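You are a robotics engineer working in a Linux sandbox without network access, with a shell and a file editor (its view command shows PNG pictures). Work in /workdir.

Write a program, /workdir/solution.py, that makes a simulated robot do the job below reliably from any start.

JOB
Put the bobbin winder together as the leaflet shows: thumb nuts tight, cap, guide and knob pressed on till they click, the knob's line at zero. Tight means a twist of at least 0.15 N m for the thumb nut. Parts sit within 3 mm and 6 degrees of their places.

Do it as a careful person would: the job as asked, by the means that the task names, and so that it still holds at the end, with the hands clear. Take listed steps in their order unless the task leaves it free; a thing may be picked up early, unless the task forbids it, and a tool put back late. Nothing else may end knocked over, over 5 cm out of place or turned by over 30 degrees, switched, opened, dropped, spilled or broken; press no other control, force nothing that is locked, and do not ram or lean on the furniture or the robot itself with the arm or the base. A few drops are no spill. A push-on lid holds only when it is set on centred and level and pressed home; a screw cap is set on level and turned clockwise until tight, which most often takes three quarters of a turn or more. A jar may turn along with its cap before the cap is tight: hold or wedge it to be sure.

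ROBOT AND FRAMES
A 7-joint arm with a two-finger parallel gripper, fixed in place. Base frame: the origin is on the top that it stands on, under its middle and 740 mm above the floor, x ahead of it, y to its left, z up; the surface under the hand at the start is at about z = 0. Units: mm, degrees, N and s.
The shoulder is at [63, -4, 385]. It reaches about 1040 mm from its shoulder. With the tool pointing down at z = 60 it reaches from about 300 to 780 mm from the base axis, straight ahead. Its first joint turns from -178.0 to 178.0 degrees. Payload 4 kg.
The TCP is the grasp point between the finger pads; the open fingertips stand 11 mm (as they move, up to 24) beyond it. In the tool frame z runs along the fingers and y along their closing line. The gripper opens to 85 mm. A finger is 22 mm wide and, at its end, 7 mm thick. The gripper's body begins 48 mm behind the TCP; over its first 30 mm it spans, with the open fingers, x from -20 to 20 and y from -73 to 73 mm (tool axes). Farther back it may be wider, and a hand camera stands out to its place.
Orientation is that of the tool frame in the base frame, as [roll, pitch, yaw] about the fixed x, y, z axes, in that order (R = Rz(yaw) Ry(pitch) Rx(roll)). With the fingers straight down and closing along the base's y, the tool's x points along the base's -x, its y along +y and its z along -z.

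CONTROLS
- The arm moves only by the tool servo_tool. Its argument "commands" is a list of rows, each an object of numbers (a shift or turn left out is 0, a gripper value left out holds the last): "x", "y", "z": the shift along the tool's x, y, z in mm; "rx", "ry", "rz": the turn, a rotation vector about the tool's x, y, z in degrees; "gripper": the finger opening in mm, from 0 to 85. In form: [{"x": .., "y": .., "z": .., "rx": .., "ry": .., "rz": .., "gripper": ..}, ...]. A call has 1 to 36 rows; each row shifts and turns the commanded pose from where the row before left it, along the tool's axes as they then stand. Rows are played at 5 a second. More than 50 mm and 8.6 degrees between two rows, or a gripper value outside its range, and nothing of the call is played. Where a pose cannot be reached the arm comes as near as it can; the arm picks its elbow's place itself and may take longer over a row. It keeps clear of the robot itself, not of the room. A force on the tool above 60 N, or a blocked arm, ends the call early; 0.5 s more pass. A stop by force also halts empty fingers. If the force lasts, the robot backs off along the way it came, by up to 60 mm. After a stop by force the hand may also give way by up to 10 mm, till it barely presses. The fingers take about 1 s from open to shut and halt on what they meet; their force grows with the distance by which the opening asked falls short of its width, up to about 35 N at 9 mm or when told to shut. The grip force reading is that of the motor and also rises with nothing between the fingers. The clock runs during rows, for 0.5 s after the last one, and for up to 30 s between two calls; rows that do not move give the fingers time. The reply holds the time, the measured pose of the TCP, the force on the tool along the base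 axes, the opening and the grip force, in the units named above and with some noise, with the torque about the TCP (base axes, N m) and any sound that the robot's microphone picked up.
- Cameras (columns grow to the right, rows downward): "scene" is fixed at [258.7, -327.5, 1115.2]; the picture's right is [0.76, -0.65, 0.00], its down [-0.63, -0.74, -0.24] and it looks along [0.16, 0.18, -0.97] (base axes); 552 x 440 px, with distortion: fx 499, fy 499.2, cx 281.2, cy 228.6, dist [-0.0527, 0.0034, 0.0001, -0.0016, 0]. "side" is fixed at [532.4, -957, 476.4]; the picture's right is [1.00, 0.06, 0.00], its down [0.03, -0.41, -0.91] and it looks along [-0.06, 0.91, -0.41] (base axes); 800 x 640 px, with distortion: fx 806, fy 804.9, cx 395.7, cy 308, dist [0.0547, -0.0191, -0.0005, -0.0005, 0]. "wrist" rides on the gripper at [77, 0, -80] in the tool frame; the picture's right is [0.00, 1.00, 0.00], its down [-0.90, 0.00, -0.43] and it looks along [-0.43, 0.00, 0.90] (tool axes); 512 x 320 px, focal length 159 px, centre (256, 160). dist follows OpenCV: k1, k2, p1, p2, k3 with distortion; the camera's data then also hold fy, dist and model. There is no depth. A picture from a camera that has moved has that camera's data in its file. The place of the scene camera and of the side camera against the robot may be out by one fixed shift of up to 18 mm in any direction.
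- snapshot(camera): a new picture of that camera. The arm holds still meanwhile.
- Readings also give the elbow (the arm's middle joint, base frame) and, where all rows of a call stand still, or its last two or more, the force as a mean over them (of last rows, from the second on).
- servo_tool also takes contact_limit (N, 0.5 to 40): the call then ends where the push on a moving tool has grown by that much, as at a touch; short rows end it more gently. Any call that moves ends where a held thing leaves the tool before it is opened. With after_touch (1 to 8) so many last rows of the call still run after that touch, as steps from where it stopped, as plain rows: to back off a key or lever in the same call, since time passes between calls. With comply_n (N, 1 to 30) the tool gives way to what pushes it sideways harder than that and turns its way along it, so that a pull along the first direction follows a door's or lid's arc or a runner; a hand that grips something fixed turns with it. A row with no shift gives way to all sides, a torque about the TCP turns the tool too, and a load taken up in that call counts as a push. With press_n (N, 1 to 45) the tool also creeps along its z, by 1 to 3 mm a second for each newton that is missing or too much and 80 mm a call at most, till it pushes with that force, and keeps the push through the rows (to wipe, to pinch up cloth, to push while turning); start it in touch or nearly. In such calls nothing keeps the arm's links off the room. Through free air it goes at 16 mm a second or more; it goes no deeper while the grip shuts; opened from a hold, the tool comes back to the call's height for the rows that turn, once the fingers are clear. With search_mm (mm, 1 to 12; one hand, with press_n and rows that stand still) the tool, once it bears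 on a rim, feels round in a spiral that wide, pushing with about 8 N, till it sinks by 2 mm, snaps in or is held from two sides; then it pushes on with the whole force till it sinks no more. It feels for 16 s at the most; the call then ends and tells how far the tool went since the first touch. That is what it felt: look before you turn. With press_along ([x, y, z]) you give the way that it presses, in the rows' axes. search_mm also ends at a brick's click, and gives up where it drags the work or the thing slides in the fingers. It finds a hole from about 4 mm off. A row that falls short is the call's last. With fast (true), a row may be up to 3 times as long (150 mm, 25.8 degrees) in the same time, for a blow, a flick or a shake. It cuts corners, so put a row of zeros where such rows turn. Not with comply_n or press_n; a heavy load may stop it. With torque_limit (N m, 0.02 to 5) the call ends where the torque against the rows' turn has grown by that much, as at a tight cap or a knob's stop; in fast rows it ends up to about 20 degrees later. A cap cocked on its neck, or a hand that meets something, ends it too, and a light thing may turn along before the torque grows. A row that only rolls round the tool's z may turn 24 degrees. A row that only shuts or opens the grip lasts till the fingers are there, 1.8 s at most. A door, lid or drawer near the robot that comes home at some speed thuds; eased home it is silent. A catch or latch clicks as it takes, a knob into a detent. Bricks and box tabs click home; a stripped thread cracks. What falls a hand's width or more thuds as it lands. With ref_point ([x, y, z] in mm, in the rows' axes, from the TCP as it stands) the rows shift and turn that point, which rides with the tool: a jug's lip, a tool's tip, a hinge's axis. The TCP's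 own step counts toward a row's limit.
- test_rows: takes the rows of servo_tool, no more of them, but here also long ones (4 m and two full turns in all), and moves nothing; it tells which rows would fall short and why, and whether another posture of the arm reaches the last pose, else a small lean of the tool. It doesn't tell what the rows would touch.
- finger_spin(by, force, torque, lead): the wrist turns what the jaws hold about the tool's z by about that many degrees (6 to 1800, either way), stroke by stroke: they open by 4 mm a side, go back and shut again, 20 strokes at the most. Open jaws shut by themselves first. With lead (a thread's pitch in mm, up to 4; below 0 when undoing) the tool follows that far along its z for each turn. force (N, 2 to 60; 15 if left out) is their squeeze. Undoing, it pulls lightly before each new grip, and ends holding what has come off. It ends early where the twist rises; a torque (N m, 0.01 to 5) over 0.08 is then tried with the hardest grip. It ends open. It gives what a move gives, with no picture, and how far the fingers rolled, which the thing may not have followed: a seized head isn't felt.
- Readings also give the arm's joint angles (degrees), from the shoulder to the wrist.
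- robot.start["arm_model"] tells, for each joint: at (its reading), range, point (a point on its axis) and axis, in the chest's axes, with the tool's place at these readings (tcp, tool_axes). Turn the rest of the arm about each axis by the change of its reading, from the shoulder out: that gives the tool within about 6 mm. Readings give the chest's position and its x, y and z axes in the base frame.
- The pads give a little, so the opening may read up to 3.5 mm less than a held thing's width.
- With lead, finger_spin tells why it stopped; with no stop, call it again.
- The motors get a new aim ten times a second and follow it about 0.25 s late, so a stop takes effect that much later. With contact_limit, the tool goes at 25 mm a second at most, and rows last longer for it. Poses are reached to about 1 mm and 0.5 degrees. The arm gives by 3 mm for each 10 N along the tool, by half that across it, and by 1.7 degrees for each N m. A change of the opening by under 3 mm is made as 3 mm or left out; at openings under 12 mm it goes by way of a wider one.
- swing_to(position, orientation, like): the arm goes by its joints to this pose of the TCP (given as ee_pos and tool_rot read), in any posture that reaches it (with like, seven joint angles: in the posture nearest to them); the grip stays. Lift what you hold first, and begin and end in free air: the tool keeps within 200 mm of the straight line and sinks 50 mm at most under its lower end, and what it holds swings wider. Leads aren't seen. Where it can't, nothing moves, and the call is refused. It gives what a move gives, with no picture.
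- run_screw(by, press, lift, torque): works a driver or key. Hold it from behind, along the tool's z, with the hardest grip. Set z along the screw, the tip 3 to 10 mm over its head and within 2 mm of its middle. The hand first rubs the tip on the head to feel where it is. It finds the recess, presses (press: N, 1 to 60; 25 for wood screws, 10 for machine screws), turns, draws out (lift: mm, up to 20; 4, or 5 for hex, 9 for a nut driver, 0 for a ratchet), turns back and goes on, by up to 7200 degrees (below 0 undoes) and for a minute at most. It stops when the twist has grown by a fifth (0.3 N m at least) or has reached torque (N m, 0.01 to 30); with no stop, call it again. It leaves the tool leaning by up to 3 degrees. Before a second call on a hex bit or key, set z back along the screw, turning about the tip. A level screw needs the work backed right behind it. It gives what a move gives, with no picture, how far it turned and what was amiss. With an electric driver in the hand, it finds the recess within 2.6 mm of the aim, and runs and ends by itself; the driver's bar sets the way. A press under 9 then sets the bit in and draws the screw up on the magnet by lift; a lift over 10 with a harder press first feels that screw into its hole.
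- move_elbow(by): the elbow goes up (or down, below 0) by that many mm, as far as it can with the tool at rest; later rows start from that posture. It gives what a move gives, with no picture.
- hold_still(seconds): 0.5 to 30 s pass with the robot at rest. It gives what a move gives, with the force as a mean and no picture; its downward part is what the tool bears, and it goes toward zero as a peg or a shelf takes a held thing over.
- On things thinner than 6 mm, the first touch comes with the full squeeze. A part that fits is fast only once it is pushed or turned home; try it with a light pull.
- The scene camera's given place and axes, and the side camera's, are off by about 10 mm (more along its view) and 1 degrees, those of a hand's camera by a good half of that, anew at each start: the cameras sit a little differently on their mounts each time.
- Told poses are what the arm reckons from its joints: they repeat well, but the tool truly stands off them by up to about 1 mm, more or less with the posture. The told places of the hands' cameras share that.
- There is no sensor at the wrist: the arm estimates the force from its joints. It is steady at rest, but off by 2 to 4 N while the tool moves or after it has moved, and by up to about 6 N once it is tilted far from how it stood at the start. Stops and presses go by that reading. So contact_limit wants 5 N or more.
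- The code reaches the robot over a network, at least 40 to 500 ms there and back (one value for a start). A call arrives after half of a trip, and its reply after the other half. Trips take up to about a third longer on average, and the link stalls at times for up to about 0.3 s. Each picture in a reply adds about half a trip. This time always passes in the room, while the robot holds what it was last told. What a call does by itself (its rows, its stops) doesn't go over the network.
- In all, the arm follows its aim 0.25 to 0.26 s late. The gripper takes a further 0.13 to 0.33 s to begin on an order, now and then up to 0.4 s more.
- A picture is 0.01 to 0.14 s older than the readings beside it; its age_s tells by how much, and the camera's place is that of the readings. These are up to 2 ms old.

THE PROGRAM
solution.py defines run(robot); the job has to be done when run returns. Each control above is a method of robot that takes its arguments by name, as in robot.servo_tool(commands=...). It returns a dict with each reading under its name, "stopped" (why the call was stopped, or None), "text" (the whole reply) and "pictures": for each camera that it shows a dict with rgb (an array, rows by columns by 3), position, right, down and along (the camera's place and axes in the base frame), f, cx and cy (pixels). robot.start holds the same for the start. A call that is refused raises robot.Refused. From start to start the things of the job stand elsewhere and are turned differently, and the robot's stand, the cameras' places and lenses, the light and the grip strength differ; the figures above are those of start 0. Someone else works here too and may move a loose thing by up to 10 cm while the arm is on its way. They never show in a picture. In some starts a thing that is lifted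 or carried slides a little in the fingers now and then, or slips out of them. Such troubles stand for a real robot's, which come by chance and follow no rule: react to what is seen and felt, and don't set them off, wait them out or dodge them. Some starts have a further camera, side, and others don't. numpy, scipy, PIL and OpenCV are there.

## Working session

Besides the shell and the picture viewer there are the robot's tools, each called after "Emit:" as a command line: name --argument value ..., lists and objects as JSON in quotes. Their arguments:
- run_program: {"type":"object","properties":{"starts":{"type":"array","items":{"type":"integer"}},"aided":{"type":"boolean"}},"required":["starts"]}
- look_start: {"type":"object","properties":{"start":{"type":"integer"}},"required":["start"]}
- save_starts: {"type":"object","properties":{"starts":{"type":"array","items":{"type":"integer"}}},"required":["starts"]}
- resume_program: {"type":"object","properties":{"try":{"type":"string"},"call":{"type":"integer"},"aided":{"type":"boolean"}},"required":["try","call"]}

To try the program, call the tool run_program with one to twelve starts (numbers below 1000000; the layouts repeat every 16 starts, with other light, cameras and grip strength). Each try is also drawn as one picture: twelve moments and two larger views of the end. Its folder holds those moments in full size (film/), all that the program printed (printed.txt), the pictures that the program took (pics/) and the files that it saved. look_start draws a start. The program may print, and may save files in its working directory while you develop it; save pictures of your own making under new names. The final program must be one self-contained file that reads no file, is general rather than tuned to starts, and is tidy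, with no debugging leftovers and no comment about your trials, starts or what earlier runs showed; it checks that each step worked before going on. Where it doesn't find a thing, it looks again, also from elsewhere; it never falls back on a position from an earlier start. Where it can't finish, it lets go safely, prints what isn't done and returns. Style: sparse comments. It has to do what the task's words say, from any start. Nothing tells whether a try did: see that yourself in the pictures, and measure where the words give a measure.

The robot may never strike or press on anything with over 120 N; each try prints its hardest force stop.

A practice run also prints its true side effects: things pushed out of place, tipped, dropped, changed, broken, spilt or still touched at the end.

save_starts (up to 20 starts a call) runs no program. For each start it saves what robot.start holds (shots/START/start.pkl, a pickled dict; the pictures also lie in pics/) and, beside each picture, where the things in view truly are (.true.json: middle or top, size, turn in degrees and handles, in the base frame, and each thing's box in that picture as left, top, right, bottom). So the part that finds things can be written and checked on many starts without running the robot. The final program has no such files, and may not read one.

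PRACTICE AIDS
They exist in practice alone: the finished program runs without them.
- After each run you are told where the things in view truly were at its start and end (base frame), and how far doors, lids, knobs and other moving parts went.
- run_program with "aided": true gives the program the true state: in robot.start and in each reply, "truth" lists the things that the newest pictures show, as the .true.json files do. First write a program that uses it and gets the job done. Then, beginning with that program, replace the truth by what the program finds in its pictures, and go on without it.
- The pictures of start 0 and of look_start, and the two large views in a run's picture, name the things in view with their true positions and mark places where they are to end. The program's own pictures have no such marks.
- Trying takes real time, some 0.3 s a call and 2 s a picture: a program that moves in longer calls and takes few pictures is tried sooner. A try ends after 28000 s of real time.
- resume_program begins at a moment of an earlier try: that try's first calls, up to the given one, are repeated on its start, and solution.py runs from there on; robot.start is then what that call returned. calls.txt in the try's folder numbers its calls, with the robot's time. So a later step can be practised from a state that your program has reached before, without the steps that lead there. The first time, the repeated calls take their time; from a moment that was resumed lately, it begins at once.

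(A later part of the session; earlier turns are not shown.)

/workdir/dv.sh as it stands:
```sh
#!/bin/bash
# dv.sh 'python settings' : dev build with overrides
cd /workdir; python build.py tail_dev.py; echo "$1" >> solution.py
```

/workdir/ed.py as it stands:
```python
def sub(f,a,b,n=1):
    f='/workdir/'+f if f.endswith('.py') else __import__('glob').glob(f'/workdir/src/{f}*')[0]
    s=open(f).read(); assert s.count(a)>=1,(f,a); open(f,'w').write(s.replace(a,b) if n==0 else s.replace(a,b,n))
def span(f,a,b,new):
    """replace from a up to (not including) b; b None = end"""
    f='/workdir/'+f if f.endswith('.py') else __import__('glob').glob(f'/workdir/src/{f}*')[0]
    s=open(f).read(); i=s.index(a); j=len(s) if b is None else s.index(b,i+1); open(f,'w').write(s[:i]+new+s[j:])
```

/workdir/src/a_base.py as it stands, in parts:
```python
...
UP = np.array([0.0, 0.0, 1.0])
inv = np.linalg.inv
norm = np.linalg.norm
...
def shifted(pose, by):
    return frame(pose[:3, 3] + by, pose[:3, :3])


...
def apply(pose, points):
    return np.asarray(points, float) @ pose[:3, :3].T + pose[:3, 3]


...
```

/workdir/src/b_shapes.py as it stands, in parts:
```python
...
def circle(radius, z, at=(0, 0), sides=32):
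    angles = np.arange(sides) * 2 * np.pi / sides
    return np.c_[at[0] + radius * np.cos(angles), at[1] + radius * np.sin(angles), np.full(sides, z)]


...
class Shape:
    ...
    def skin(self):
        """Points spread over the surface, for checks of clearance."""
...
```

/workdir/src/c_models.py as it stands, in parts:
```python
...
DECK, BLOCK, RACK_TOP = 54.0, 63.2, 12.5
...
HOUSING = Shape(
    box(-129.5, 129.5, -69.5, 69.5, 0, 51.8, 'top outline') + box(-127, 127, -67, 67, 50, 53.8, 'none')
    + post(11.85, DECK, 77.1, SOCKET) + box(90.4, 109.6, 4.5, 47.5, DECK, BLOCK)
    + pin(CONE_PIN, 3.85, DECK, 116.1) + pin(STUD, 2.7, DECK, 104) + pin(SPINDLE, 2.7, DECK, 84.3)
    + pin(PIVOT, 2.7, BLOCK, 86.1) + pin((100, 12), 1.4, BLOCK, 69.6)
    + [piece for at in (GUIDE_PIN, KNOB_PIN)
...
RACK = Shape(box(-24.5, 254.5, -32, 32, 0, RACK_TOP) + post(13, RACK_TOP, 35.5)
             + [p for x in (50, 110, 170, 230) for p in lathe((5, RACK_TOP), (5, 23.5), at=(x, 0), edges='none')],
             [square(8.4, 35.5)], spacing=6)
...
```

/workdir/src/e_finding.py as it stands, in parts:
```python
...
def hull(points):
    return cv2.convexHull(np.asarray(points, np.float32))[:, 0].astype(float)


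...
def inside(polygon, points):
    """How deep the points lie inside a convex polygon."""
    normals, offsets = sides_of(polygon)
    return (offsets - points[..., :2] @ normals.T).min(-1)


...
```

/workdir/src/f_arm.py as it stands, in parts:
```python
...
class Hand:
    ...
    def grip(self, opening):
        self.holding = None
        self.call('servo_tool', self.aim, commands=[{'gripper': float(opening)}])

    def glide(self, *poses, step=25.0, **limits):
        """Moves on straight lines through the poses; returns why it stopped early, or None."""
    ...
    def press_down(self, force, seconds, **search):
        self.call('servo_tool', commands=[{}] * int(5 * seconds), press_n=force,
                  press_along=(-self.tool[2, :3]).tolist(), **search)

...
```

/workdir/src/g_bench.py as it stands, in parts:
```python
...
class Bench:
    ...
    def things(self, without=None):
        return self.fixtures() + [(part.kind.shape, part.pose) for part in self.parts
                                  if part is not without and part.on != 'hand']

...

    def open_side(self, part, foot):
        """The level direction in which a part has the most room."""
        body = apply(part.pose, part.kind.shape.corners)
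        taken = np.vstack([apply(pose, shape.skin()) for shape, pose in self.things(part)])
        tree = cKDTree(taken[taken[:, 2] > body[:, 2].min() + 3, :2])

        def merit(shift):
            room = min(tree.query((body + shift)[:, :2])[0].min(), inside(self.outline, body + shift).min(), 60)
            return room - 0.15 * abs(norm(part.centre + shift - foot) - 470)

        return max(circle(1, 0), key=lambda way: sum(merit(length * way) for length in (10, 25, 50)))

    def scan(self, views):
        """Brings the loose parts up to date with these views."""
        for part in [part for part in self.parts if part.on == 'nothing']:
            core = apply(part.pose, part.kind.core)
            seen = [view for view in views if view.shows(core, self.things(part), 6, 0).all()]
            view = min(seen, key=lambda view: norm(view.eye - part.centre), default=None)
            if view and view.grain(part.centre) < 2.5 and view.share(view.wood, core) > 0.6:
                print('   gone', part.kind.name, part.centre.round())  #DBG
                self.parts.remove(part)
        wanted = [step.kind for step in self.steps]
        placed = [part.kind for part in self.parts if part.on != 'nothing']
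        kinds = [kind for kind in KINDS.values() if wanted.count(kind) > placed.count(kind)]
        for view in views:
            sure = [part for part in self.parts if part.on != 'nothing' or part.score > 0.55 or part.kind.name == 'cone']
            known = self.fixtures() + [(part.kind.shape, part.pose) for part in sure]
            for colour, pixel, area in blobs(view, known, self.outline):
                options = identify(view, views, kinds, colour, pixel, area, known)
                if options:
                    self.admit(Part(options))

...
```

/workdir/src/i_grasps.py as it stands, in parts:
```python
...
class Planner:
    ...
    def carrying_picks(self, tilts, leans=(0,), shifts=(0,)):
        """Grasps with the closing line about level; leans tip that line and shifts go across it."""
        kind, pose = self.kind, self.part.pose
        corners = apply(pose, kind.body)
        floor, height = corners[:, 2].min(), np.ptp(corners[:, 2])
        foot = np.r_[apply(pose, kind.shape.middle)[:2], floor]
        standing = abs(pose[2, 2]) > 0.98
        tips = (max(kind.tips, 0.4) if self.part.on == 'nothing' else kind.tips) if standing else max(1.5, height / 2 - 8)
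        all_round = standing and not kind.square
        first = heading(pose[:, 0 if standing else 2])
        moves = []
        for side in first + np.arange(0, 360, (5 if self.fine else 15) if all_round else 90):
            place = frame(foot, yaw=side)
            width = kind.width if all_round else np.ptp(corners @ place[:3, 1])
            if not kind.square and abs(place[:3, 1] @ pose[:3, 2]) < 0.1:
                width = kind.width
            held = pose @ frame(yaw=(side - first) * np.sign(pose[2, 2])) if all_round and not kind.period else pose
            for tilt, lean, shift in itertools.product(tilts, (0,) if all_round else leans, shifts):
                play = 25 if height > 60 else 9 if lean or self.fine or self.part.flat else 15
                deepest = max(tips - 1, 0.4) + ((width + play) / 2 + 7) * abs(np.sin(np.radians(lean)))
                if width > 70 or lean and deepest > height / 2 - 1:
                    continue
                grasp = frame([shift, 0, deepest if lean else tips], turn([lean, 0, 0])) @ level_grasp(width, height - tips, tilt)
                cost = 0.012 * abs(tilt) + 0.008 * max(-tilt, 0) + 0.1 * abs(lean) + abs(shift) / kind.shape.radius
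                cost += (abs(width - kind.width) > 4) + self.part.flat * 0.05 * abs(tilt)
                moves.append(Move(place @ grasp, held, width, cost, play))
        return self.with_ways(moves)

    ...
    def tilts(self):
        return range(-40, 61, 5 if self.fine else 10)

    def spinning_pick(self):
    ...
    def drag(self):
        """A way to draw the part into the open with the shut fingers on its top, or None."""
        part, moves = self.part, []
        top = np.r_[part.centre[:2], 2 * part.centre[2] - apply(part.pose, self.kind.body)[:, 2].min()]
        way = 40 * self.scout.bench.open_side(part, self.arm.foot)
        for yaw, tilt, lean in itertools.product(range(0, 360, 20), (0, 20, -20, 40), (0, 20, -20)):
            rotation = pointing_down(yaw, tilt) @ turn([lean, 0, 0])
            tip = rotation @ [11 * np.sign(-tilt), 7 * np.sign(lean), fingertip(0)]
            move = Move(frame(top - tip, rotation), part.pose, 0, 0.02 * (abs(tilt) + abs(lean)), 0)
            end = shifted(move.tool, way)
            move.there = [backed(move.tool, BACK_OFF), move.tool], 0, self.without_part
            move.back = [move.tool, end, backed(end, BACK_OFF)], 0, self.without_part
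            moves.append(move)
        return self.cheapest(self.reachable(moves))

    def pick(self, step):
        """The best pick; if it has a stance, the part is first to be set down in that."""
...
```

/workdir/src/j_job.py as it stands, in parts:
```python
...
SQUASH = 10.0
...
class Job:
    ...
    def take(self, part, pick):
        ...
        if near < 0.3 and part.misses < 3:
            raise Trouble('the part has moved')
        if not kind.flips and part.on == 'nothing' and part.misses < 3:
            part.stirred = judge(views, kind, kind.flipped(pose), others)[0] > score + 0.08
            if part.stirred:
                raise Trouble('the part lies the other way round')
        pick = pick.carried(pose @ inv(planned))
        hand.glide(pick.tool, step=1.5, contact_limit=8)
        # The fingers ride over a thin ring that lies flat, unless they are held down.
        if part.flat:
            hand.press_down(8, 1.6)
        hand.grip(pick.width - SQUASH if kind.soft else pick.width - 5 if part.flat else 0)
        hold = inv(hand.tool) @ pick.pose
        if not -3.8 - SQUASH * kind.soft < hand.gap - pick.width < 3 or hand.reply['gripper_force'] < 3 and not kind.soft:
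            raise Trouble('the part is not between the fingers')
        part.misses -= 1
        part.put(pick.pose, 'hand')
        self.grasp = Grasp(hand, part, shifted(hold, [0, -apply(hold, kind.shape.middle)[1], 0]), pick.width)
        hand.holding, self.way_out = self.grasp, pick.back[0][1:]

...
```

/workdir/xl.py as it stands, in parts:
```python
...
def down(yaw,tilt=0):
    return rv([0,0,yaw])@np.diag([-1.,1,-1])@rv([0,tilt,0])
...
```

```bash
cd /workdir && ls runs | tail -8; grep -h "^X disc" runs/026*/log.txt | grep "'tilt': 35" | cut -c1-200; echo; grep -h "^X disc" runs/026*/log.txt | grep "'tilt': 55" | cut -c1-200
```

```text
023_start25
024_start0
024_start9
025_start0
025_start5
026_start0
026_start5
026_start9
X disc {'tilt': 35, 'press': 5, 'grip': 5, 'post': 0, 'shift': 1, 'play': 8} lost z -0.4 1.6 gap 24.8 6.6 Fz 11.8 up 8 after 25.6 0.1
X disc {'tilt': 35, 'press': 20, 'grip': 5, 'post': 0, 'shift': 0, 'play': 8} lost z -0.7 -0.5 gap 29.5 20.2 Fz 21.1 up 5 after 23.9 0.0
X disc {'tilt': 35, 'press': 10, 'grip': 5, 'post': 0, 'shift': -1, 'play': 8} lost z -0.4 -0.6 gap 29.3 21.3 Fz 11.1 up 2 after 23.7 0.0
X disc {'tilt': 35, 'press': 5, 'grip': 30, 'post': 0, 'shift': 1, 'play': 8} HELD z -0.3 -0.3 gap 28.8 43.6 Fz 6.9 up 9 after 28.8 43.9
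X disc {'tilt': 35, 'press': 20, 'grip': 5, 'post': 0, 'shift': 0, 'play': 8} HELD z -0.4 -0.5 gap 28.8 18.6 Fz 20.4 up 8 after 28.8 18.1
X disc {'tilt': 35, 'press': 10, 'grip': 5, 'post': 0, 'shift': 0, 'play': 8} HELD z -0.6 -0.5 gap 28.8 16.2 Fz 10.6 up 8 after 28.8 21.1
X disc {'tilt': 35, 'press': 10, 'grip': 30, 'post': 0, 'shift': 0, 'play': 8} HELD z -0.8 -0.5 gap 28.8 44.1 Fz 11.1 up 8 after 28.8 43.8
X disc {'tilt': 35, 'press': 10, 'grip': 5, 'post': 0, 'shift': -1, 'play': 8} HELD z -0.8 -0.6 gap 28.8 20.1 Fz 12.3 up 8 after 28.8 19.8
X disc {'tilt': 35, 'press': 5, 'grip': 30, 'post': 0, 'shift': 0, 'play': 8} HELD z -0.6 -0.4 gap 29.3 43.9 Fz 6.4 up 9 after 29.3 43.9
X disc {'tilt': 35, 'press': 5, 'grip': 30, 'post': 0, 'shift': -1, 'play': 8} HELD z -0.4 -0.5 gap 29.5 43.5 Fz 6.1 up 8 after 29.5 43.3
X disc {'tilt': 35, 'press': 20, 'grip': 30, 'post': 0, 'shift': 0, 'play': 8} HELD z -0.6 -0.6 gap 28.8 43.7 Fz 19.5 up 8 after 28.8 43.8
X disc {'tilt': 35, 'press': 20, 'grip': 30, 'post': 0, 'shift': -2, 'play': 8} HELD z -0.5 -0.4 gap 29.5 41.5 Fz 19.0 up 8 after 29.5 41.6
X disc {'tilt': 35, 'press': 5, 'grip': 5, 'post': 0, 'shift': 1, 'play': 8} lost z -0.7 -0.2 gap 27.6 18.1 Fz 9.1 up 5 after 23.9 0.0
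X disc {'tilt': 35, 'press': 5, 'grip': 30, 'post': 0, 'shift': -1, 'play': 8} HELD z -0.5 -0.6 gap 28.8 39.4 Fz 5.7 up 8 after 28.8 39.3
X disc {'tilt': 35, 'press': 10, 'grip': 30, 'post': 0, 'shift': 0, 'play': 8} HELD z -0.6 -0.6 gap 28.8 42.4 Fz 11.3 up 9 after 28.8 41.6
X disc {'tilt': 35, 'press': 5, 'grip': 5, 'post': 0, 'shift': -2, 'play': 8} HELD z -0.6 -0.8 gap 28.9 18.7 Fz 6.0 up 7 after 28.9 18.4
X disc {'tilt': 35, 'press': 20, 'grip': 30, 'post': 0, 'shift': 1, 'play': 8} HELD z -0.8 -0.4 gap 29.2 38.9 Fz 19.5 up 6 after 29.2 38.6
X disc {'tilt': 35, 'press': 20, 'grip': 5, 'post': 0, 'shift': 0, 'play': 8} HELD z -0.9 -0.7 gap 28.9 22.5 Fz 22.3 up 8 after 28.9 21.8
X disc {'tilt': 35, 'press': 10, 'grip': 5, 'post': 0, 'shift': 0, 'play': 8} HELD z -0.8 -0.6 gap 28.9 16.7 Fz 11.8 up 7 after 28.9 16.7
X disc {'tilt': 35, 'press': 20, 'grip': 30, 'post': 0, 'shift': -2, 'play': 8} HELD z -1.0 -0.5 gap 28.9 38.5 Fz 19.6 up 5 after 28.9 37.8
X disc {'tilt': 35, 'press': 10, 'grip': 5, 'post': 0, 'shift': 1, 'play': 8} HELD z -0.7 -0.7 gap 28.9 18.8 Fz 9.2 up 7 after 28.9 18.6
X disc {'tilt': 35, 'press': 5, 'grip': 30, 'post': 0, 'shift': -1, 'play': 8} lost z -0.7 1.8 gap 3.5 1.7 Fz 7.3 up 7 after 0.0 31.3
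X disc {'tilt': 35, 'press': 20, 'grip': 5, 'post': 0, 'shift': 0, 'play': 8} HELD z -0.8 -0.8 gap 30.0 22.1 Fz 19.3 up 7 after 30.0 21.2
X disc {'tilt': 35, 'press': 10, 'grip': 30, 'post': 0, 'shift': -1, 'play': 8} HELD z -0.6 -0.5 gap 28.9 38.8 Fz 10.9 up 7 after 28.9 38.9
X disc {'tilt': 35, 'press': 10, 'grip': 5, 'post': 0, 'shift': -1, 'play': 8} HELD z -0.6 -0.3 gap 28.9 20.4 Fz 10.2 up 8 after 28.9 20.2
X disc {'tilt': 35, 'press': 10, 'grip': 30, 'post': 0, 'shift': -2, 'play': 8} HELD z -0.6 -0.6 gap 28.9 33.8 Fz 8.8 up 7 after 28.9 33.0
X disc {'tilt': 35, 'press': 5, 'grip': 5, 'post': 0, 'shift': -2, 'play': 8} HELD z -0.7 -0.6 gap 28.9 18.2 Fz 2.8 up 6 after 28.9 17.7
X disc {'tilt': 35, 'press': 5, 'grip': 30, 'post': 0, 'shift': -1, 'play': 8} HELD z -0.6 -0.5 gap 28.9 36.4 Fz 5.7 up 7 after 28.9 36.8

X disc {'tilt': 55, 'press': 10, 'grip': 30, 'post': 0, 'shift': 0, 'play': 8} HELD z -0.3 -0.5 gap 28.8 39.1 Fz 9.6 up 8 after 28.8 38.0
X disc {'tilt': 55, 'press': 10, 'grip': 5, 'post': 0, 'shift': -1, 'play': 8} HELD z -0.6 -0.5 gap 29.3 18.3 Fz 9.5 up 8 after 29.3 18.5
X disc {'tilt': 55, 'press': 20, 'grip': 30, 'post': 0, 'shift': 0, 'play': 8} lost z -0.4 -0.6 gap 29.3 43.7 Fz 18.8 up 7 after 0.0 34.0
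X disc {'tilt': 55, 'press': 5, 'grip': 30, 'post': 0, 'shift': 0, 'play': 8} lost z -0.4 -0.5 gap 0.0 35.6 Fz 8.3 up 10 after 0.0 35.2
X disc {'tilt': 55, 'press': 10, 'grip': 30, 'post': 0, 'shift': 0, 'play': 8} HELD z -0.2 -0.3 gap 29.5 40.7 Fz 10.2 up 8 after 29.5 40.4
X disc {'tilt': 55, 'press': 20, 'grip': 5, 'post': 0, 'shift': -1, 'play': 8} HELD z -0.6 -0.5 gap 29.5 17.3 Fz 20.8 up 8 after 29.5 17.3
X disc {'tilt': 55, 'press': 10, 'grip': 30, 'post': 0, 'shift': 1, 'play': 8} noplan
X disc {'tilt': 55, 'press': 20, 'grip': 30, 'post': 0, 'shift': 0, 'play': 8} noplan
X disc {'tilt': 55, 'press': 10, 'grip': 5, 'post': 0, 'shift': 1, 'play': 8} HELD z -0.3 -0.4 gap 28.8 16.9 Fz 10.7 up 9 after 28.8 17.1
X disc {'tilt': 55, 'press': 5, 'grip': 30, 'post': 0, 'shift': 0, 'play': 8} HELD z -0.5 -0.5 gap 28.8 44.0 Fz 7.3 up 10 after 28.8 43.9
X disc {'tilt': 55, 'press': 20, 'grip': 30, 'post': 0, 'shift': 0, 'play': 8} noplan
X disc {'tilt': 55, 'press': 10, 'grip': 5, 'post': 0, 'shift': -2, 'play': 8} noplan
X disc {'tilt': 55, 'press': 5, 'grip': 30, 'post': 0, 'shift': 1, 'play': 8} noplan
X disc {'tilt': 55, 'press': 10, 'grip': 5, 'post': 0, 'shift': 1, 'play': 8} lost z -0.4 -0.3 gap 28.1 18.6 Fz 9.2 up 1 after 25.0 0.0
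X disc {'tilt': 55, 'press': 10, 'grip': 5, 'post': 0, 'shift': -1, 'play': 8} lost z -0.6 -0.4 gap 27.7 18.0 Fz 9.4 up 3 after 25.4 0.1
X disc {'tilt': 55, 'press': 5, 'grip': 30, 'post': 0, 'shift': -1, 'play': 8} lost z -0.3 -0.1 gap 28.5 39.2 Fz 6.6 up 10 after 0.0 31.2
X disc {'tilt': 55, 'press': 10, 'grip': 30, 'post': 0, 'shift': 1, 'play': 8} HELD z -0.5 -0.5 gap 29.2 36.1 Fz 10.5 up 7 after 29.2 36.1
X disc {'tilt': 55, 'press': 10, 'grip': 5, 'post': 0, 'shift': -1, 'play': 8} HELD z -0.5 -0.4 gap 29.2 19.9 Fz 9.2 up 5 after 29.2 19.3
X disc {'tilt': 55, 'press': 20, 'grip': 30, 'post': 0, 'shift': -2, 'play': 8} HELD z -0.5 -0.4 gap 29.2 37.2 Fz 18.6 up 5 after 29.2 37.2
X disc {'tilt': 55, 'press': 20, 'grip': 30, 'post': 0, 'shift': 1, 'play': 8} HELD z -0.5 -0.4 gap 28.9 38.9 Fz 17.1 up 5 after 28.9 39.6
X disc {'tilt': 55, 'press': 10, 'grip': 30, 'post': 0, 'shift': -2, 'play': 8} HELD z -0.5 -0.5 gap 28.9 38.6 Fz 8.7 up 5 after 28.9 38.3
X disc {'tilt': 55, 'press': 5, 'grip': 5, 'post': 0, 'shift': -1, 'play': 8} HELD z -0.5 -0.2 gap 28.9 18.4 Fz 4.0 up 7 after 28.9 18.4
X disc {'tilt': 55, 'press': 20, 'grip': 5, 'post': 0, 'shift': 0, 'play': 8} HELD z -0.6 -0.5 gap 28.9 18.8 Fz 18.7 up 6 after 28.9 17.8
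X disc {'tilt': 55, 'press': 10, 'grip': 5, 'post': 0, 'shift': 1, 'play': 8} lost z -0.6 -0.5 gap 26.9 17.6 Fz 10.1 up 6 after 25.7 0.1
X disc {'tilt': 55, 'press': 10, 'grip': 5, 'post': 0, 'shift': 1, 'play': 8} lost z -0.3 -0.6 gap 26.9 18.0 Fz 9.2 up 6 after 25.0 0.0
X disc {'tilt': 55, 'press': 10, 'grip': 30, 'post': 0, 'shift': -1, 'play': 8} lost z -0.4 -0.2 gap 28.5 37.7 Fz 9.6 up 11 after 0.0 31.2
X disc {'tilt': 55, 'press': 20, 'grip': 30, 'post': 0, 'shift': 1, 'play': 8} HELD z -0.7 -0.7 gap 26.9 39.4 Fz 19.4 up 5 after 26.5 39.3
X disc {'tilt': 55, 'press': 10, 'grip': 30, 'post': 0, 'shift': 0, 'play': 8} lost z -0.5 -0.2 gap 28.9 38.8 Fz 9.7 up 11 after 0.0 28.8
X disc {'tilt': 55, 'press': 5, 'grip': 5, 'post': 0, 'shift': 1, 'play': 8} lost z -0.2 -0.2 gap 26.9 16.9 Fz 5.6 up 3 after 25.4 0.0
X disc {'tilt': 55, 'press': 10, 'grip': 5, 'post': 0, 'shift': -2, 'play': 8} HELD z -0.5 -0.6 gap 29.2 18.5 Fz 9.6 up 6 after 29.2 17.7
X disc {'tilt': 55, 'press': 5, 'grip': 5, 'post': 0, 'shift': 1, 'play': 8} HELD z -0.3 -0.7 gap 29.2 17.0 Fz 5.2 up 6 after 29.2 16.8
X disc {'tilt': 55, 'press': 20, 'grip': 5, 'post': 0, 'shift': -2, 'play': 8} HELD z -0.6 -0.5 gap 29.2 17.6 Fz 17.7 up 4 after 29.2 17.3
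X disc {'tilt': 55, 'press': 20, 'grip': 5, 'post': 0, 'shift': -2, 'play': 8} HELD z -0.5 -0.4 gap 28.9 18.8 Fz 19.0 up 5 after 28.9 19.0
```

```bash
cd /workdir && cat ed.py && cp -r src src_old6 && cat > e7.py <<'EOF'
from ed import *
sub('i',"""                cost += (abs(width - kind.width) > 4) + self.part.flat * 0.05 * abs(tilt)
""","""                cost += (abs(width - kind.width) > 4) + self.part.flat * 0.15 * min(abs(tilt - 35), abs(tilt + 35) + 10)
""")
sub('i',"""        return range(-40, 61, 5 if self.fine else 10)
""","""        return range(-40, 61, 5 if self.fine or self.part.flat else 10)
""")
sub('j',"""        # The fingers ride over a thin ring that lies flat, unless they are held down.
        if part.flat:
            hand.press_down(8, 1.6)
        hand.grip(pick.width - SQUASH if kind.soft else pick.width - 5 if part.flat else 0)
        hold = inv(hand.tool) @ pick.pose
""","""        # The fingers ride over a thin ring that lies flat, unless they are held down.
        if part.flat:
            hand.press_down(12, 1.6)
            hand.grip(pick.width - 5)
        hand.grip(pick.width - SQUASH if kind.soft else 0)
        hold = inv(hand.tool) @ pick.pose
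        if part.flat:
            hand.glide(shifted(hand.tool, 0.5 * max(hand.reply['contact_force'][2], 0) * UP), step=2)
""")
span('g',"    def open_side(self","    def scan(self",'''    def open_side(self, part, foot):
        """The level shift that gives a part the most room and keeps it on the top that bears it."""
        body, ground = apply(part.pose, part.kind.shape.corners), self.outline
        taken = np.vstack([apply(pose, shape.skin()) for shape, pose in self.things(part)])
        tree = cKDTree(taken[taken[:, 2] > body[:, 2].min() + 3, :2])
        if body[:, 2].min() > RACK_TOP / 2:
            shape, pose = (HOUSING, self.housing) if body[:, 2].min() > DECK - 10 else (RACK, self.rack)
            ground = hull(apply(pose, shape.corners)[:, :2])

        def merit(shift):
            room = min(tree.query((body + shift)[:, :2])[0].min(), inside(self.outline, body + shift).min(), 60)
            over = max(10 - inside(ground, part.centre + shift), 0)
            return room - 0.15 * abs(norm(part.centre + shift - foot) - 470) - 10 * over

        shifts = np.vstack([circle(length, 0) for length in (15, 25, 40)])
        return max(shifts, key=lambda shift: sum(merit(share * shift) for share in (0.3, 0.6, 1)))

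''')
sub('i',"way = 40 * self.scout.bench.open_side(part, self.arm.foot)","way = self.scout.bench.open_side(part, self.arm.foot)")
EOF
python e7.py && grep -n "def open_side" -A22 src/g_bench.py | tail -8 && ./dv.sh 'TRIES=24'
```

```text
def sub(f,a,b,n=1):
    f='/workdir/'+f if f.endswith('.py') else __import__('glob').glob(f'/workdir/src/{f}*')[0]
    s=open(f).read(); assert s.count(a)>=1,(f,a); open(f,'w').write(s.replace(a,b) if n==0 else s.replace(a,b,n))
def span(f,a,b,new):
    """replace from a up to (not including) b; b None = end"""
    f='/workdir/'+f if f.endswith('.py') else __import__('glob').glob(f'/workdir/src/{f}*')[0]
    s=open(f).read(); i=s.index(a); j=len(s) if b is None else s.index(b,i+1); open(f,'w').write(s[:i]+new+s[j:])
125-        return max(shifts, key=lambda shift: sum(merit(share * shift) for share in (0.3, 0.6, 1)))
126-
127-    def scan(self, views):
128-        """Brings the loose parts up to date with these views."""
129-        for part in [part for part in self.parts if part.on == 'nothing']:
130-            core = apply(part.pose, part.kind.core)
131-            seen = [view for view in views if view.shows(core, self.things(part), 6, 0).all()]
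132-            view = min(seen, key=lambda view: norm(view.eye - part.centre), default=None)
2395 lines
```

Emit:
run_program --starts '[100,101,102,103,104,105,106,107]'

```text
start 100: the program ran to its end; ended at 1482 s after 753 calls; force stops 0; side effects: none; picture: runs/027_start100/film.png
truly, at the start (base frame, mm): winder housing middle [431.0, -92.0, 58.0], turned -45.0 degrees; tension base middle [249.0, 28.0, 5.0], turned -46.0 degrees; felt washer middle [303.0, 223.0, 26.0], turned -47.0 degrees; tension disc middle [262.0, 267.0, 26.0], turned -47.0 degrees; tension disc middle [344.0, 179.0, 26.0], turned -47.0 degrees; felt washer middle [385.0, 135.0, 26.0], turned -47.0 degrees; tension spring middle [484.0, 36.0, 8.0], turned 140.0 degrees; stop lever middle [409.0, -305.0, 5.0], turned -78.0 degrees; drive collar middle [658.0, -342.0, 5.0], turned -153.0 degrees; empty bobbin middle [588.0, -174.0, 6.0], turned -18.0 degrees; felt pad middle [381.0, 319.0, 5.0], turned -95.0 degrees; cone holder middle [263.0, -151.0, 21.0], turned 42.0 degrees; quilting thread cone middle [175.0, 379.0, 50.0], turned -75.0 degrees; square mast middle [228.0, 303.0, 89.0], turned -47.0 degrees; eyelet bar middle [802.0, -225.0, 14.0], turned -123.0 degrees; thumb nut middle [171.0, -13.0, 7.0], turned -113.0 degrees
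truly, at the end (base frame, mm): winder housing middle [431.0, -92.0, 58.0], turned -45.0 degrees; tension base middle [411.0, -123.0, 59.0], turned -90.0 degrees; felt washer middle [411.0, -123.0, 74.0], turned -106.0 degrees; tension disc middle [411.0, -122.0, 71.0], turned -61.0 degrees; tension disc middle [411.0, -122.0, 68.0], turned -91.0 degrees; felt washer middle [411.0, -123.0, 65.0], turned -91.0 degrees; tension spring middle [411.0, -123.0, 84.0], turned -23.0 degrees; stop lever middle [513.0, -152.0, 69.0], turned -136.0 degrees; drive collar middle [469.0, -185.0, 59.0], turned -62.0 degrees; empty bobbin middle [470.0, -185.0, 70.0], turned -18.0 degrees; felt pad middle [389.0, -3.0, 59.0], turned -149.0 degrees; cone holder middle [390.0, -4.0, 84.0], turned 72.0 degrees; quilting thread cone middle [389.0, -4.0, 113.0], turned -61.0 degrees; square mast middle [435.0, -49.0, 129.0], turned -135.0 degrees; eyelet bar middle [435.0, -50.0, 198.0], turned 135.0 degrees; thumb nut middle [411.0, -123.0, 99.0], turned 158.0 degrees
left 0 cpu 57

start 101: the program ran to its end; ended at 1854 s after 761 calls; force stops 0; side effects: none; picture: runs/027_start101/film.png
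truly, at the start (base frame, mm): winder housing middle [486.0, -62.0, 58.0], turned 124.0 degrees; tension base middle [426.0, 157.0, 5.0], turned 66.0 degrees; felt washer middle [269.0, 282.0, 26.0], turned -44.0 degrees; tension disc middle [226.0, 323.0, 26.0], turned -44.0 degrees; tension disc middle [313.0, 241.0, 26.0], turned -44.0 degrees; felt washer middle [356.0, 199.0, 26.0], turned -44.0 degrees; tension spring middle [383.0, 279.0, 8.0], turned 18.0 degrees; stop lever middle [509.0, -380.0, 5.0], turned 86.0 degrees; drive collar middle [599.0, 20.0, 5.0], turned -77.0 degrees; empty bobbin middle [374.0, -335.0, 6.0], turned -115.0 degrees; felt pad middle [323.0, 97.0, 5.0], turned 55.0 degrees; cone holder middle [232.0, 219.0, 21.0], turned -173.0 degrees; quilting thread cone middle [25.0, 325.0, 50.0], turned 19.0 degrees; square mast middle [189.0, 358.0, 89.0], turned -44.0 degrees; eyelet bar middle [727.0, -199.0, 14.0], turned 109.0 degrees; thumb nut middle [178.0, 74.0, 7.0], turned -49.0 degrees
truly, at the end (base frame, mm): winder housing middle [486.0, -62.0, 58.0], turned 124.0 degrees; tension base middle [512.0, -36.0, 59.0], turned 25.0 degrees; felt washer middle [511.0, -36.0, 74.0], turned -102.0 degrees; tension disc middle [512.0, -36.0, 71.0], turned -57.0 degrees; tension disc middle [511.0, -35.0, 68.0], turned -88.0 degrees; felt washer middle [511.0, -36.0, 65.0], turned -87.0 degrees; tension spring middle [511.0, -36.0, 84.0], turned 111.0 degrees; stop lever middle [417.0, 12.0, 69.0], turned 34.0 degrees; drive collar middle [465.0, 38.0, 59.0], turned -58.0 degrees; empty bobbin middle [466.0, 37.0, 70.0], turned -66.0 degrees; felt pad middle [510.0, -156.0, 59.0], turned 44.0 degrees; cone holder middle [510.0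, -157.0, 84.0], turned 115.0 degrees; quilting thread cone middle [510.0, -157.0, 113.0], turned 8.0 degrees; square mast middle [474.0, -102.0, 129.0], turned 33.0 degrees; eyelet bar middle [474.0, -102.0, 198.0], turned 123.0 degrees; thumb nut middle [511.0, -36.0, 99.0], turned 26.0 degrees
left 0 cpu 62

start 102: the program ran to its end; ended at 2134 s after 960 calls; force stops 0; side effects: none; picture: runs/027_start102/film.png
truly, at the start (base frame, mm): winder housing middle [613.0, -88.0, 58.0], turned 127.0 degrees; tension base middle [324.0, 316.0, 5.0], turned -138.0 degrees; felt washer middle [286.0, 258.0, 26.0], turned -45.0 degrees; tension disc middle [244.0, 301.0, 26.0], turned -45.0 degrees; tension disc middle [329.0, 216.0, 26.0], turned -45.0 degrees; felt washer middle [371.0, 173.0, 26.0], turned -45.0 degrees; tension spring middle [137.0, 257.0, 8.0], turned -86.0 degrees; stop lever middle [422.0, -332.0, 5.0], turned -80.0 degrees; drive collar middle [536.0, 91.0, 5.0], turned -37.0 degrees; empty bobbin middle [440.0, -270.0, 6.0], turned -113.0 degrees; felt pad middle [372.0, 67.0, 5.0], turned -143.0 degrees; cone holder middle [203.0, 5.0, 21.0], turned -163.0 degrees; quilting thread cone middle [63.0, 284.0, 50.0], turned 76.0 degrees; square mast middle [209.0, 336.0, 89.0], turned -45.0 degrees; eyelet bar middle [699.0, -437.0, 14.0], turned -121.0 degrees; thumb nut middle [290.0, 22.0, 7.0], turned 59.0 degrees
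truly, at the end (base frame, mm): winder housing middle [613.0, -88.0, 58.0], turned 127.0 degrees; tension base middle [638.0, -60.0, 59.0], turned -86.0 degrees; felt washer middle [637.0, -60.0, 74.0], turned -99.0 degrees; tension disc middle [637.0, -61.0, 71.0], turned -54.0 degrees; tension disc middle [638.0, -60.0, 68.0], turned -99.0 degrees; felt washer middle [637.0, -60.0, 65.0], turned -84.0 degrees; tension spring middle [637.0, -61.0, 84.0], turned 104.0 degrees; stop lever middle [541.0, -17.0, 69.0], turned 37.0 degrees; drive collar middle [587.0, 9.0, 59.0], turned -90.0 degrees; empty bobbin middle [587.0, 10.0, 70.0], turned 9.0 degrees; felt pad middle [642.0, -181.0, 59.0], turned 93.0 degrees; cone holder middle [642.0, -181.0, 84.0], turned -81.0 degrees; quilting thread cone middle [643.0, -181.0, 113.0], turned 173.0 degrees; square mast middle [603.0, -129.0, 129.0], turned -143.0 degrees; eyelet bar middle [604.0, -129.0, 198.0], turned 126.0 degrees; thumb nut middle [524.0, -29.0, 81.0], turned 30.0 degrees
left 0 cpu 70

start 103: the program ran to its end; ended at 1919 s after 895 calls; force stops 0; side effects: none; picture: runs/027_start103/film.png
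truly, at the start (base frame, mm): winder housing middle [444.0, 320.0, 58.0], turned -92.0 degrees; tension base middle [558.0, 326.0, 5.0], turned -63.0 degrees; felt washer middle [764.0, 120.0, 26.0], turned -177.0 degrees; tension disc middle [823.0, 123.0, 26.0], turned -177.0 degrees; tension disc middle [704.0, 117.0, 26.0], turned -177.0 degrees; felt washer middle [644.0, 114.0, 26.0], turned -177.0 degrees; tension spring middle [687.0, 25.0, 8.0], turned -47.0 degrees; stop lever middle [2.0, 260.0, 5.0], turned 180.0 degrees; drive collar middle [322.0, 245.0, 5.0], turned 95.0 degrees; empty bobbin middle [283.0, 379.0, 6.0], turned -76.0 degrees; felt pad middle [506.0, 75.0, 5.0], turned -88.0 degrees; cone holder middle [821.0, 328.0, 21.0], turned -102.0 degrees; quilting thread cone middle [608.0, 226.0, 50.0], turned 15.0 degrees; square mast middle [873.0, 126.0, 89.0], turned -177.0 degrees; eyelet bar middle [233.0, 145.0, 14.0], turned -135.0 degrees; thumb nut middle [679.0, 265.0, 7.0], turned 179.0 degrees
truly, at the end (base frame, mm): winder housing middle [444.0, 320.0, 58.0], turned -92.0 degrees; tension base middle [408.0, 314.0, 59.0], turned -55.0 degrees; felt washer middle [408.0, 313.0, 74.0], turned 103.0 degrees; tension disc middle [408.0, 314.0, 71.0], turned 73.0 degrees; tension disc middle [408.0, 314.0, 68.0], turned -137.0 degrees; felt washer middle [407.0, 313.0, 65.0], turned 177.0 degrees; tension spring middle [408.0, 314.0, 84.0], turned 10.0 degrees; stop lever middle [455.0, 219.0, 69.0], turned 178.0 degrees; drive collar middle [402.0, 228.0, 59.0], turned 106.0 degrees; empty bobbin middle [401.0, 227.0, 70.0], turned -93.0 degrees; felt pad middle [480.0, 410.0, 59.0], turned 91.0 degrees; cone holder middle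 [480.0, 410.0, 84.0], turned 30.0 degrees; quilting thread cone middle [479.0, 411.0, 113.0], turned 73.0 degrees; square mast middle [476.0, 346.0, 129.0], turned -92.0 degrees; eyelet bar middle [476.0, 346.0, 198.0], turned -93.0 degrees; thumb nut middle [407.0, 313.0, 99.0], turned 42.0 degrees
left 0 cpu 65

start 104: the program ran to its end; ended at 1877 s after 871 calls; force stops 0; side effects: none; picture: runs/027_start104/film.png
truly, at the start (base frame, mm): winder housing middle [496.0, -124.0, 58.0], turned 46.0 degrees; tension base middle [255.0, -204.0, 5.0], turned 118.0 degrees; felt washer middle [286.0, 187.0, 26.0], turned -45.0 degrees; tension disc middle [244.0, 230.0, 26.0], turned -45.0 degrees; tension disc middle [329.0, 145.0, 26.0], turned -45.0 degrees; felt washer middle [371.0, 103.0, 26.0], turned -45.0 degrees; tension spring middle [438.0, 3.0, 8.0], turned -111.0 degrees; stop lever middle [391.0, -30.0, 5.0], turned 126.0 degrees; drive collar middle [592.0, -351.0, 5.0], turned -157.0 degrees; empty bobbin middle [319.0, -345.0, 6.0], turned -88.0 degrees; felt pad middle [191.0, -61.0, 5.0], turned 83.0 degrees; cone holder middle [506.0, 38.0, 21.0], turned -74.0 degrees; quilting thread cone middle [329.0, 405.0, 50.0], turned -79.0 degrees; square mast middle [209.0, 265.0, 89.0], turned -45.0 degrees; eyelet bar middle [808.0, -201.0, 14.0], turned 161.0 degrees; thumb nut middle [202.0, 105.0, 7.0], turned 137.0 degrees
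truly, at the end (base frame, mm): winder housing middle [496.0, -124.0, 58.0], turned 46.0 degrees; tension base middle [528.0, -144.0, 59.0], turned 149.0 degrees; felt washer middle [527.0, -143.0, 74.0], turned -104.0 degrees; tension disc middle [527.0, -144.0, 71.0], turned -59.0 degrees; tension disc middle [527.0, -144.0, 68.0], turned -89.0 degrees; felt washer middle [527.0, -144.0, 65.0], turned -74.0 degrees; tension spring middle [527.0, -144.0, 84.0], turned -80.0 degrees; stop lever middle [554.0, -41.0, 69.0], turned -44.0 degrees; drive collar middle [589.0, -83.0, 59.0], turned -20.0 degrees; empty bobbin middle [589.0, -84.0, 70.0], turned -178.0 degrees; felt pad middle [408.0, -168.0, 59.0], turned 118.0 degrees; cone holder middle [409.0, -168.0, 84.0], turned 32.0 degrees; quilting thread cone middle [409.0, -168.0, 113.0], turned 176.0 degrees; square mast middle [454.0, -121.0, 129.0], turned -134.0 degrees; eyelet bar middle [454.0, -122.0, 198.0], turned 46.0 degrees; thumb nut middle [527.0, -144.0, 99.0], turned 51.0 degrees
left 0 cpu 56

start 105: the program ran to its end; ended at 2087 s after 967 calls; force stops 0; side effects: none; picture: runs/027_start105/film.png
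truly, at the start (base frame, mm): winder housing middle [414.0, -39.0, 58.0], turned -45.0 degrees; tension base middle [513.0, 45.0, 5.0], turned 130.0 degrees; felt washer middle [289.0, 266.0, 26.0], turned -46.0 degrees; tension disc middle [247.0, 309.0, 26.0], turned -46.0 degrees; tension disc middle [331.0, 223.0, 26.0], turned -46.0 degrees; felt washer middle [373.0, 180.0, 26.0], turned -46.0 degrees; tension spring middle [224.0, -106.0, 8.0], turned 36.0 degrees; stop lever middle [308.0, -172.0, 5.0], turned 160.0 degrees; drive collar middle [603.0, -50.0, 5.0], turned 133.0 degrees; empty bobbin middle [499.0, -198.0, 6.0], turned -128.0 degrees; felt pad middle [397.0, 302.0, 5.0], turned 148.0 degrees; cone holder middle [286.0, 114.0, 21.0], turned -157.0 degrees; quilting thread cone middle [173.0, 255.0, 50.0], turned -21.0 degrees; square mast middle [213.0, 345.0, 89.0], turned -46.0 degrees; eyelet bar middle [769.0, -310.0, 14.0], turned 66.0 degrees; thumb nut middle [201.0, -47.0, 7.0], turned -170.0 degrees
truly, at the end (base frame, mm): winder housing middle [414.0, -39.0, 58.0], turned -45.0 degrees; tension base middle [395.0, -70.0, 59.0], turned 115.0 degrees; felt washer middle [394.0, -69.0, 74.0], turned -104.0 degrees; tension disc middle [395.0, -70.0, 71.0], turned -61.0 degrees; tension disc middle [394.0, -69.0, 68.0], turned -105.0 degrees; felt washer middle [394.0, -70.0, 65.0], turned -90.0 degrees; tension spring middle [394.0, -70.0, 84.0], turned 50.0 degrees; stop lever middle [495.0, -98.0, 69.0], turned -135.0 degrees; drive collar middle [454.0, -132.0, 59.0], turned 163.0 degrees; empty bobbin middle [454.0, -132.0, 70.0], turned -8.0 degrees; felt pad middle [371.0, 49.0, 59.0], turned -150.0 degrees; cone holder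 middle [372.0, 49.0, 84.0], turned -173.0 degrees; quilting thread cone middle [372.0, 48.0, 113.0], turned 24.0 degrees; square mast middle [418.0, 3.0, 129.0], turned 45.0 degrees; eyelet bar middle [418.0, 3.0, 198.0], turned -45.0 degrees; thumb nut middle [394.0, -70.0, 99.0], turned 166.0 degrees
left 0 cpu 109

start 106: the program ran to its end; ended at 2640 s after 1111 calls; force stops 0; side effects: none; picture: runs/027_start106/film.png
truly, at the start (base frame, mm): winder housing middle [268.0, -164.0, 58.0], turned -92.0 degrees; tension base middle [131.0, -251.0, 5.0], turned -113.0 degrees; felt washer middle [430.0, 202.0, 26.0], turned -84.0 degrees; tension disc middle [424.0, 262.0, 26.0], turned -84.0 degrees; tension disc middle [435.0, 143.0, 26.0], turned -84.0 degrees; felt washer middle [441.0, 83.0, 26.0], turned -84.0 degrees; tension spring middle [132.0, -58.0, 8.0], turned -53.0 degrees; stop lever middle [87.0, -174.0, 5.0], turned 76.0 degrees; drive collar middle [425.0, -30.0, 5.0], turned -62.0 degrees; empty bobbin middle [273.0, -399.0, 6.0], turned -135.0 degrees; felt pad middle [225.0, 64.0, 5.0], turned 148.0 degrees; cone holder middle [351.0, 18.0, 21.0], turned -178.0 degrees; quilting thread cone middle [222.0, 242.0, 50.0], turned -74.0 degrees; square mast middle [419.0, 312.0, 89.0], turned -84.0 degrees; eyelet bar middle [404.0, -200.0, 14.0], turned -80.0 degrees; thumb nut middle [348.0, 254.0, 7.0], turned 94.0 degrees
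truly, at the end (base frame, mm): winder housing middle [268.0, -164.0, 58.0], turned -92.0 degrees; tension base middle [232.0, -171.0, 59.0], turned -35.0 degrees; felt washer middle [232.0, -171.0, 74.0], turned -153.0 degrees; tension disc middle [232.0, -171.0, 71.0], turned -92.0 degrees; tension disc middle [231.0, -171.0, 68.0], turned -152.0 degrees; felt washer middle [231.0, -170.0, 65.0], turned -138.0 degrees; tension spring middle [231.0, -171.0, 84.0], turned -40.0 degrees; stop lever middle [280.0, -264.0, 69.0], turned 177.0 degrees; drive collar middle [226.0, -257.0, 59.0], turned -95.0 degrees; empty bobbin middle [226.0, -256.0, 70.0], turned -138.0 degrees; felt pad middle [304.0, -73.0, 59.0], turned 118.0 degrees; cone holder middle [304.0, -74.0, 84.0], turned 165.0 degrees; quilting thread cone middle [304.0, -73.0, 113.0], turned -151.0 degrees; square mast middle [301.0, -138.0, 129.0], turned -92.0 degrees; eyelet bar middle [301.0, -139.0, 198.0], turned -92.0 degrees; thumb nut middle [231.0, -171.0, 99.0], turned 158.0 degrees
left 0 cpu 177

start 107: the program ran to its end; ended at 1687 s after 797 calls; force stops 0; side effects: none; picture: runs/027_start107/film.png
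truly, at the start (base frame, mm): winder housing middle [451.0, 55.0, 58.0], turned -59.0 degrees; tension base middle [268.0, 140.0, 5.0], turned 76.0 degrees; felt washer middle [232.0, 299.0, 26.0], turned -48.0 degrees; tension disc middle [192.0, 344.0, 26.0], turned -48.0 degrees; tension disc middle [272.0, 254.0, 26.0], turned -48.0 degrees; felt washer middle [312.0, 210.0, 26.0], turned -48.0 degrees; tension spring middle [10.0, 436.0, 8.0], turned 128.0 degrees; stop lever middle [336.0, -148.0, 5.0], turned -175.0 degrees; drive collar middle [571.0, -245.0, 5.0], turned 3.0 degrees; empty bobbin middle [413.0, -206.0, 6.0], turned 35.0 degrees; felt pad middle [166.0, -85.0, 5.0], turned 150.0 degrees; cone holder middle [297.0, 344.0, 21.0], turned -139.0 degrees; quilting thread cone middle [7.0, 269.0, 50.0], turned -23.0 degrees; square mast middle [159.0, 381.0, 89.0], turned -48.0 degrees; eyelet bar middle [710.0, -42.0, 14.0], turned -12.0 degrees; thumb nut middle [158.0, 222.0, 7.0], turned -20.0 degrees
truly, at the end (base frame, mm): winder housing middle [451.0, 55.0, 58.0], turned -59.0 degrees; tension base middle [424.0, 29.0, 59.0], turned 47.0 degrees; felt washer middle [425.0, 29.0, 74.0], turned -104.0 degrees; tension disc middle [425.0, 29.0, 71.0], turned -44.0 degrees; tension disc middle [425.0, 29.0, 68.0], turned -104.0 degrees; felt washer middle [424.0, 30.0, 65.0], turned -89.0 degrees; tension spring middle [425.0, 29.0, 84.0], turned 113.0 degrees; stop lever middle [516.0, -22.0, 69.0], turned -148.0 degrees; drive collar middle [467.0, -45.0, 59.0], turned 34.0 degrees; empty bobbin middle [467.0, -45.0, 70.0], turned 52.0 degrees; felt pad middle [431.0, 150.0, 59.0], turned 166.0 degrees; cone holder middle [430.0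, 149.0, 84.0], turned -177.0 degrees; quilting thread cone middle [430.0, 150.0, 113.0], turned -157.0 degrees; square mast middle [464.0, 95.0, 129.0], turned 31.0 degrees; eyelet bar middle [465.0, 95.0, 198.0], turned -59.0 degrees; thumb nut middle [424.0, 29.0, 99.0], turned -119.0 degrees
left 0 cpu 54
```

```bash
cd /workdir && for r in runs/027_*; do echo "== $r"; grep -E "TROUBLE|END" $r/log.txt | cut -c1-110; done; cat dg.py | head -40
```

```text
== runs/027_start100
   TROUBLE 1403.0 the part slipped out of the fingers
== runs/027_start101
== runs/027_start102
   TROUBLE 399.0 the part is not on its pin
   TROUBLE 1071.7 the part has moved
   TROUBLE 1115.5 the part has moved
   TROUBLE 1138.4 it is not where it was seen
== runs/027_start103
   TROUBLE 213.5 the part has moved
   TROUBLE 1089.7 the part slipped out of the fingers
== runs/027_start104
   TROUBLE 1192.5 the part lies the other way round
   TROUBLE 1414.2 the part does not come away
   TROUBLE 1415.9 the part slipped out of the fingers
   TROUBLE 1461.6 the part does not come away
   TROUBLE 1463.0 the part slipped out of the fingers
   TROUBLE 1508.3 the part slipped out of the fingers
   TROUBLE 1574.4 the part slipped out of the fingers
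== runs/027_start105
   TROUBLE 360.1 the part is not on its pin
   TROUBLE 1571.6 the part slipped out of the fingers
   TROUBLE 1825.1 the part slipped out of the fingers
== runs/027_start106
   TROUBLE 267.2 the part has moved
   TROUBLE 546.7 the part is not on its pin
   TROUBLE 581.6 the part has moved
   TROUBLE 608.9 the part has moved
   TROUBLE 620.1 it is not where it was seen
   TROUBLE 653.1 the part is not between the fingers
   TROUBLE 1509.9 the part slipped out of the fingers
   TROUBLE 2423.5 the part slipped out of the fingers
== runs/027_start107
"""dg.py RUN [fail|drop] [maxlines]: digest of the steps with drops or failures"""
import sys,re,glob
mode=sys.argv[2] if len(sys.argv)>2 else 'fail'; most=int(sys.argv[3]) if len(sys.argv)>3 else 14
for f in sorted(glob.glob(f'/workdir/runs/{sys.argv[1]}/log.txt')):
    groups=[[]]; name=None
    for l in open(f).read().splitlines():
        m=re.match(r'([a-z]+) t \d',l)
        if m and m[1]!=name: groups.append([]); name=m[1]
        groups[-1].append(l)
        if l.startswith('END'): groups.append([]); name=None
    for g in groups:
        bad=any(l.startswith(('END','Traceback')) for l in g); drop=any('DROP' in l or 'TROUBLE' in l for l in g)
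        if mode=='sum':
            if drop or bad: print(f.split('/')[-2][4:],'FAIL' if bad else 'ok  ',[l for l in g if l[0]!=' '][0].split()[0],[re.sub(r' +',' ',l.split(' t ')[1].split(' tilt')[0]).replace('.0','').replace('.','')+'S'*('stage' in l) for l in g if re.match(r'[a-z]+ t \d',l)][1:4])
        elif bad if mode=='fail' else drop and not bad:
            g=[re.sub(r' +',' ',l).replace("'",'').replace('.0 ',' ')[:130] for l in g if not re.match(r'\s+(track|new|gone|measure(?!.*SLID)|refused)',l)]
            i=next((i for i,l in enumerate(g) if 'DROP' in l or 'TROUBLE' in l),0)
            print('==',f.split('/')[-2],g[0][:20]); print('\n'.join([l for l in g[i:] if 'on purpose' not in l][:most]))
```

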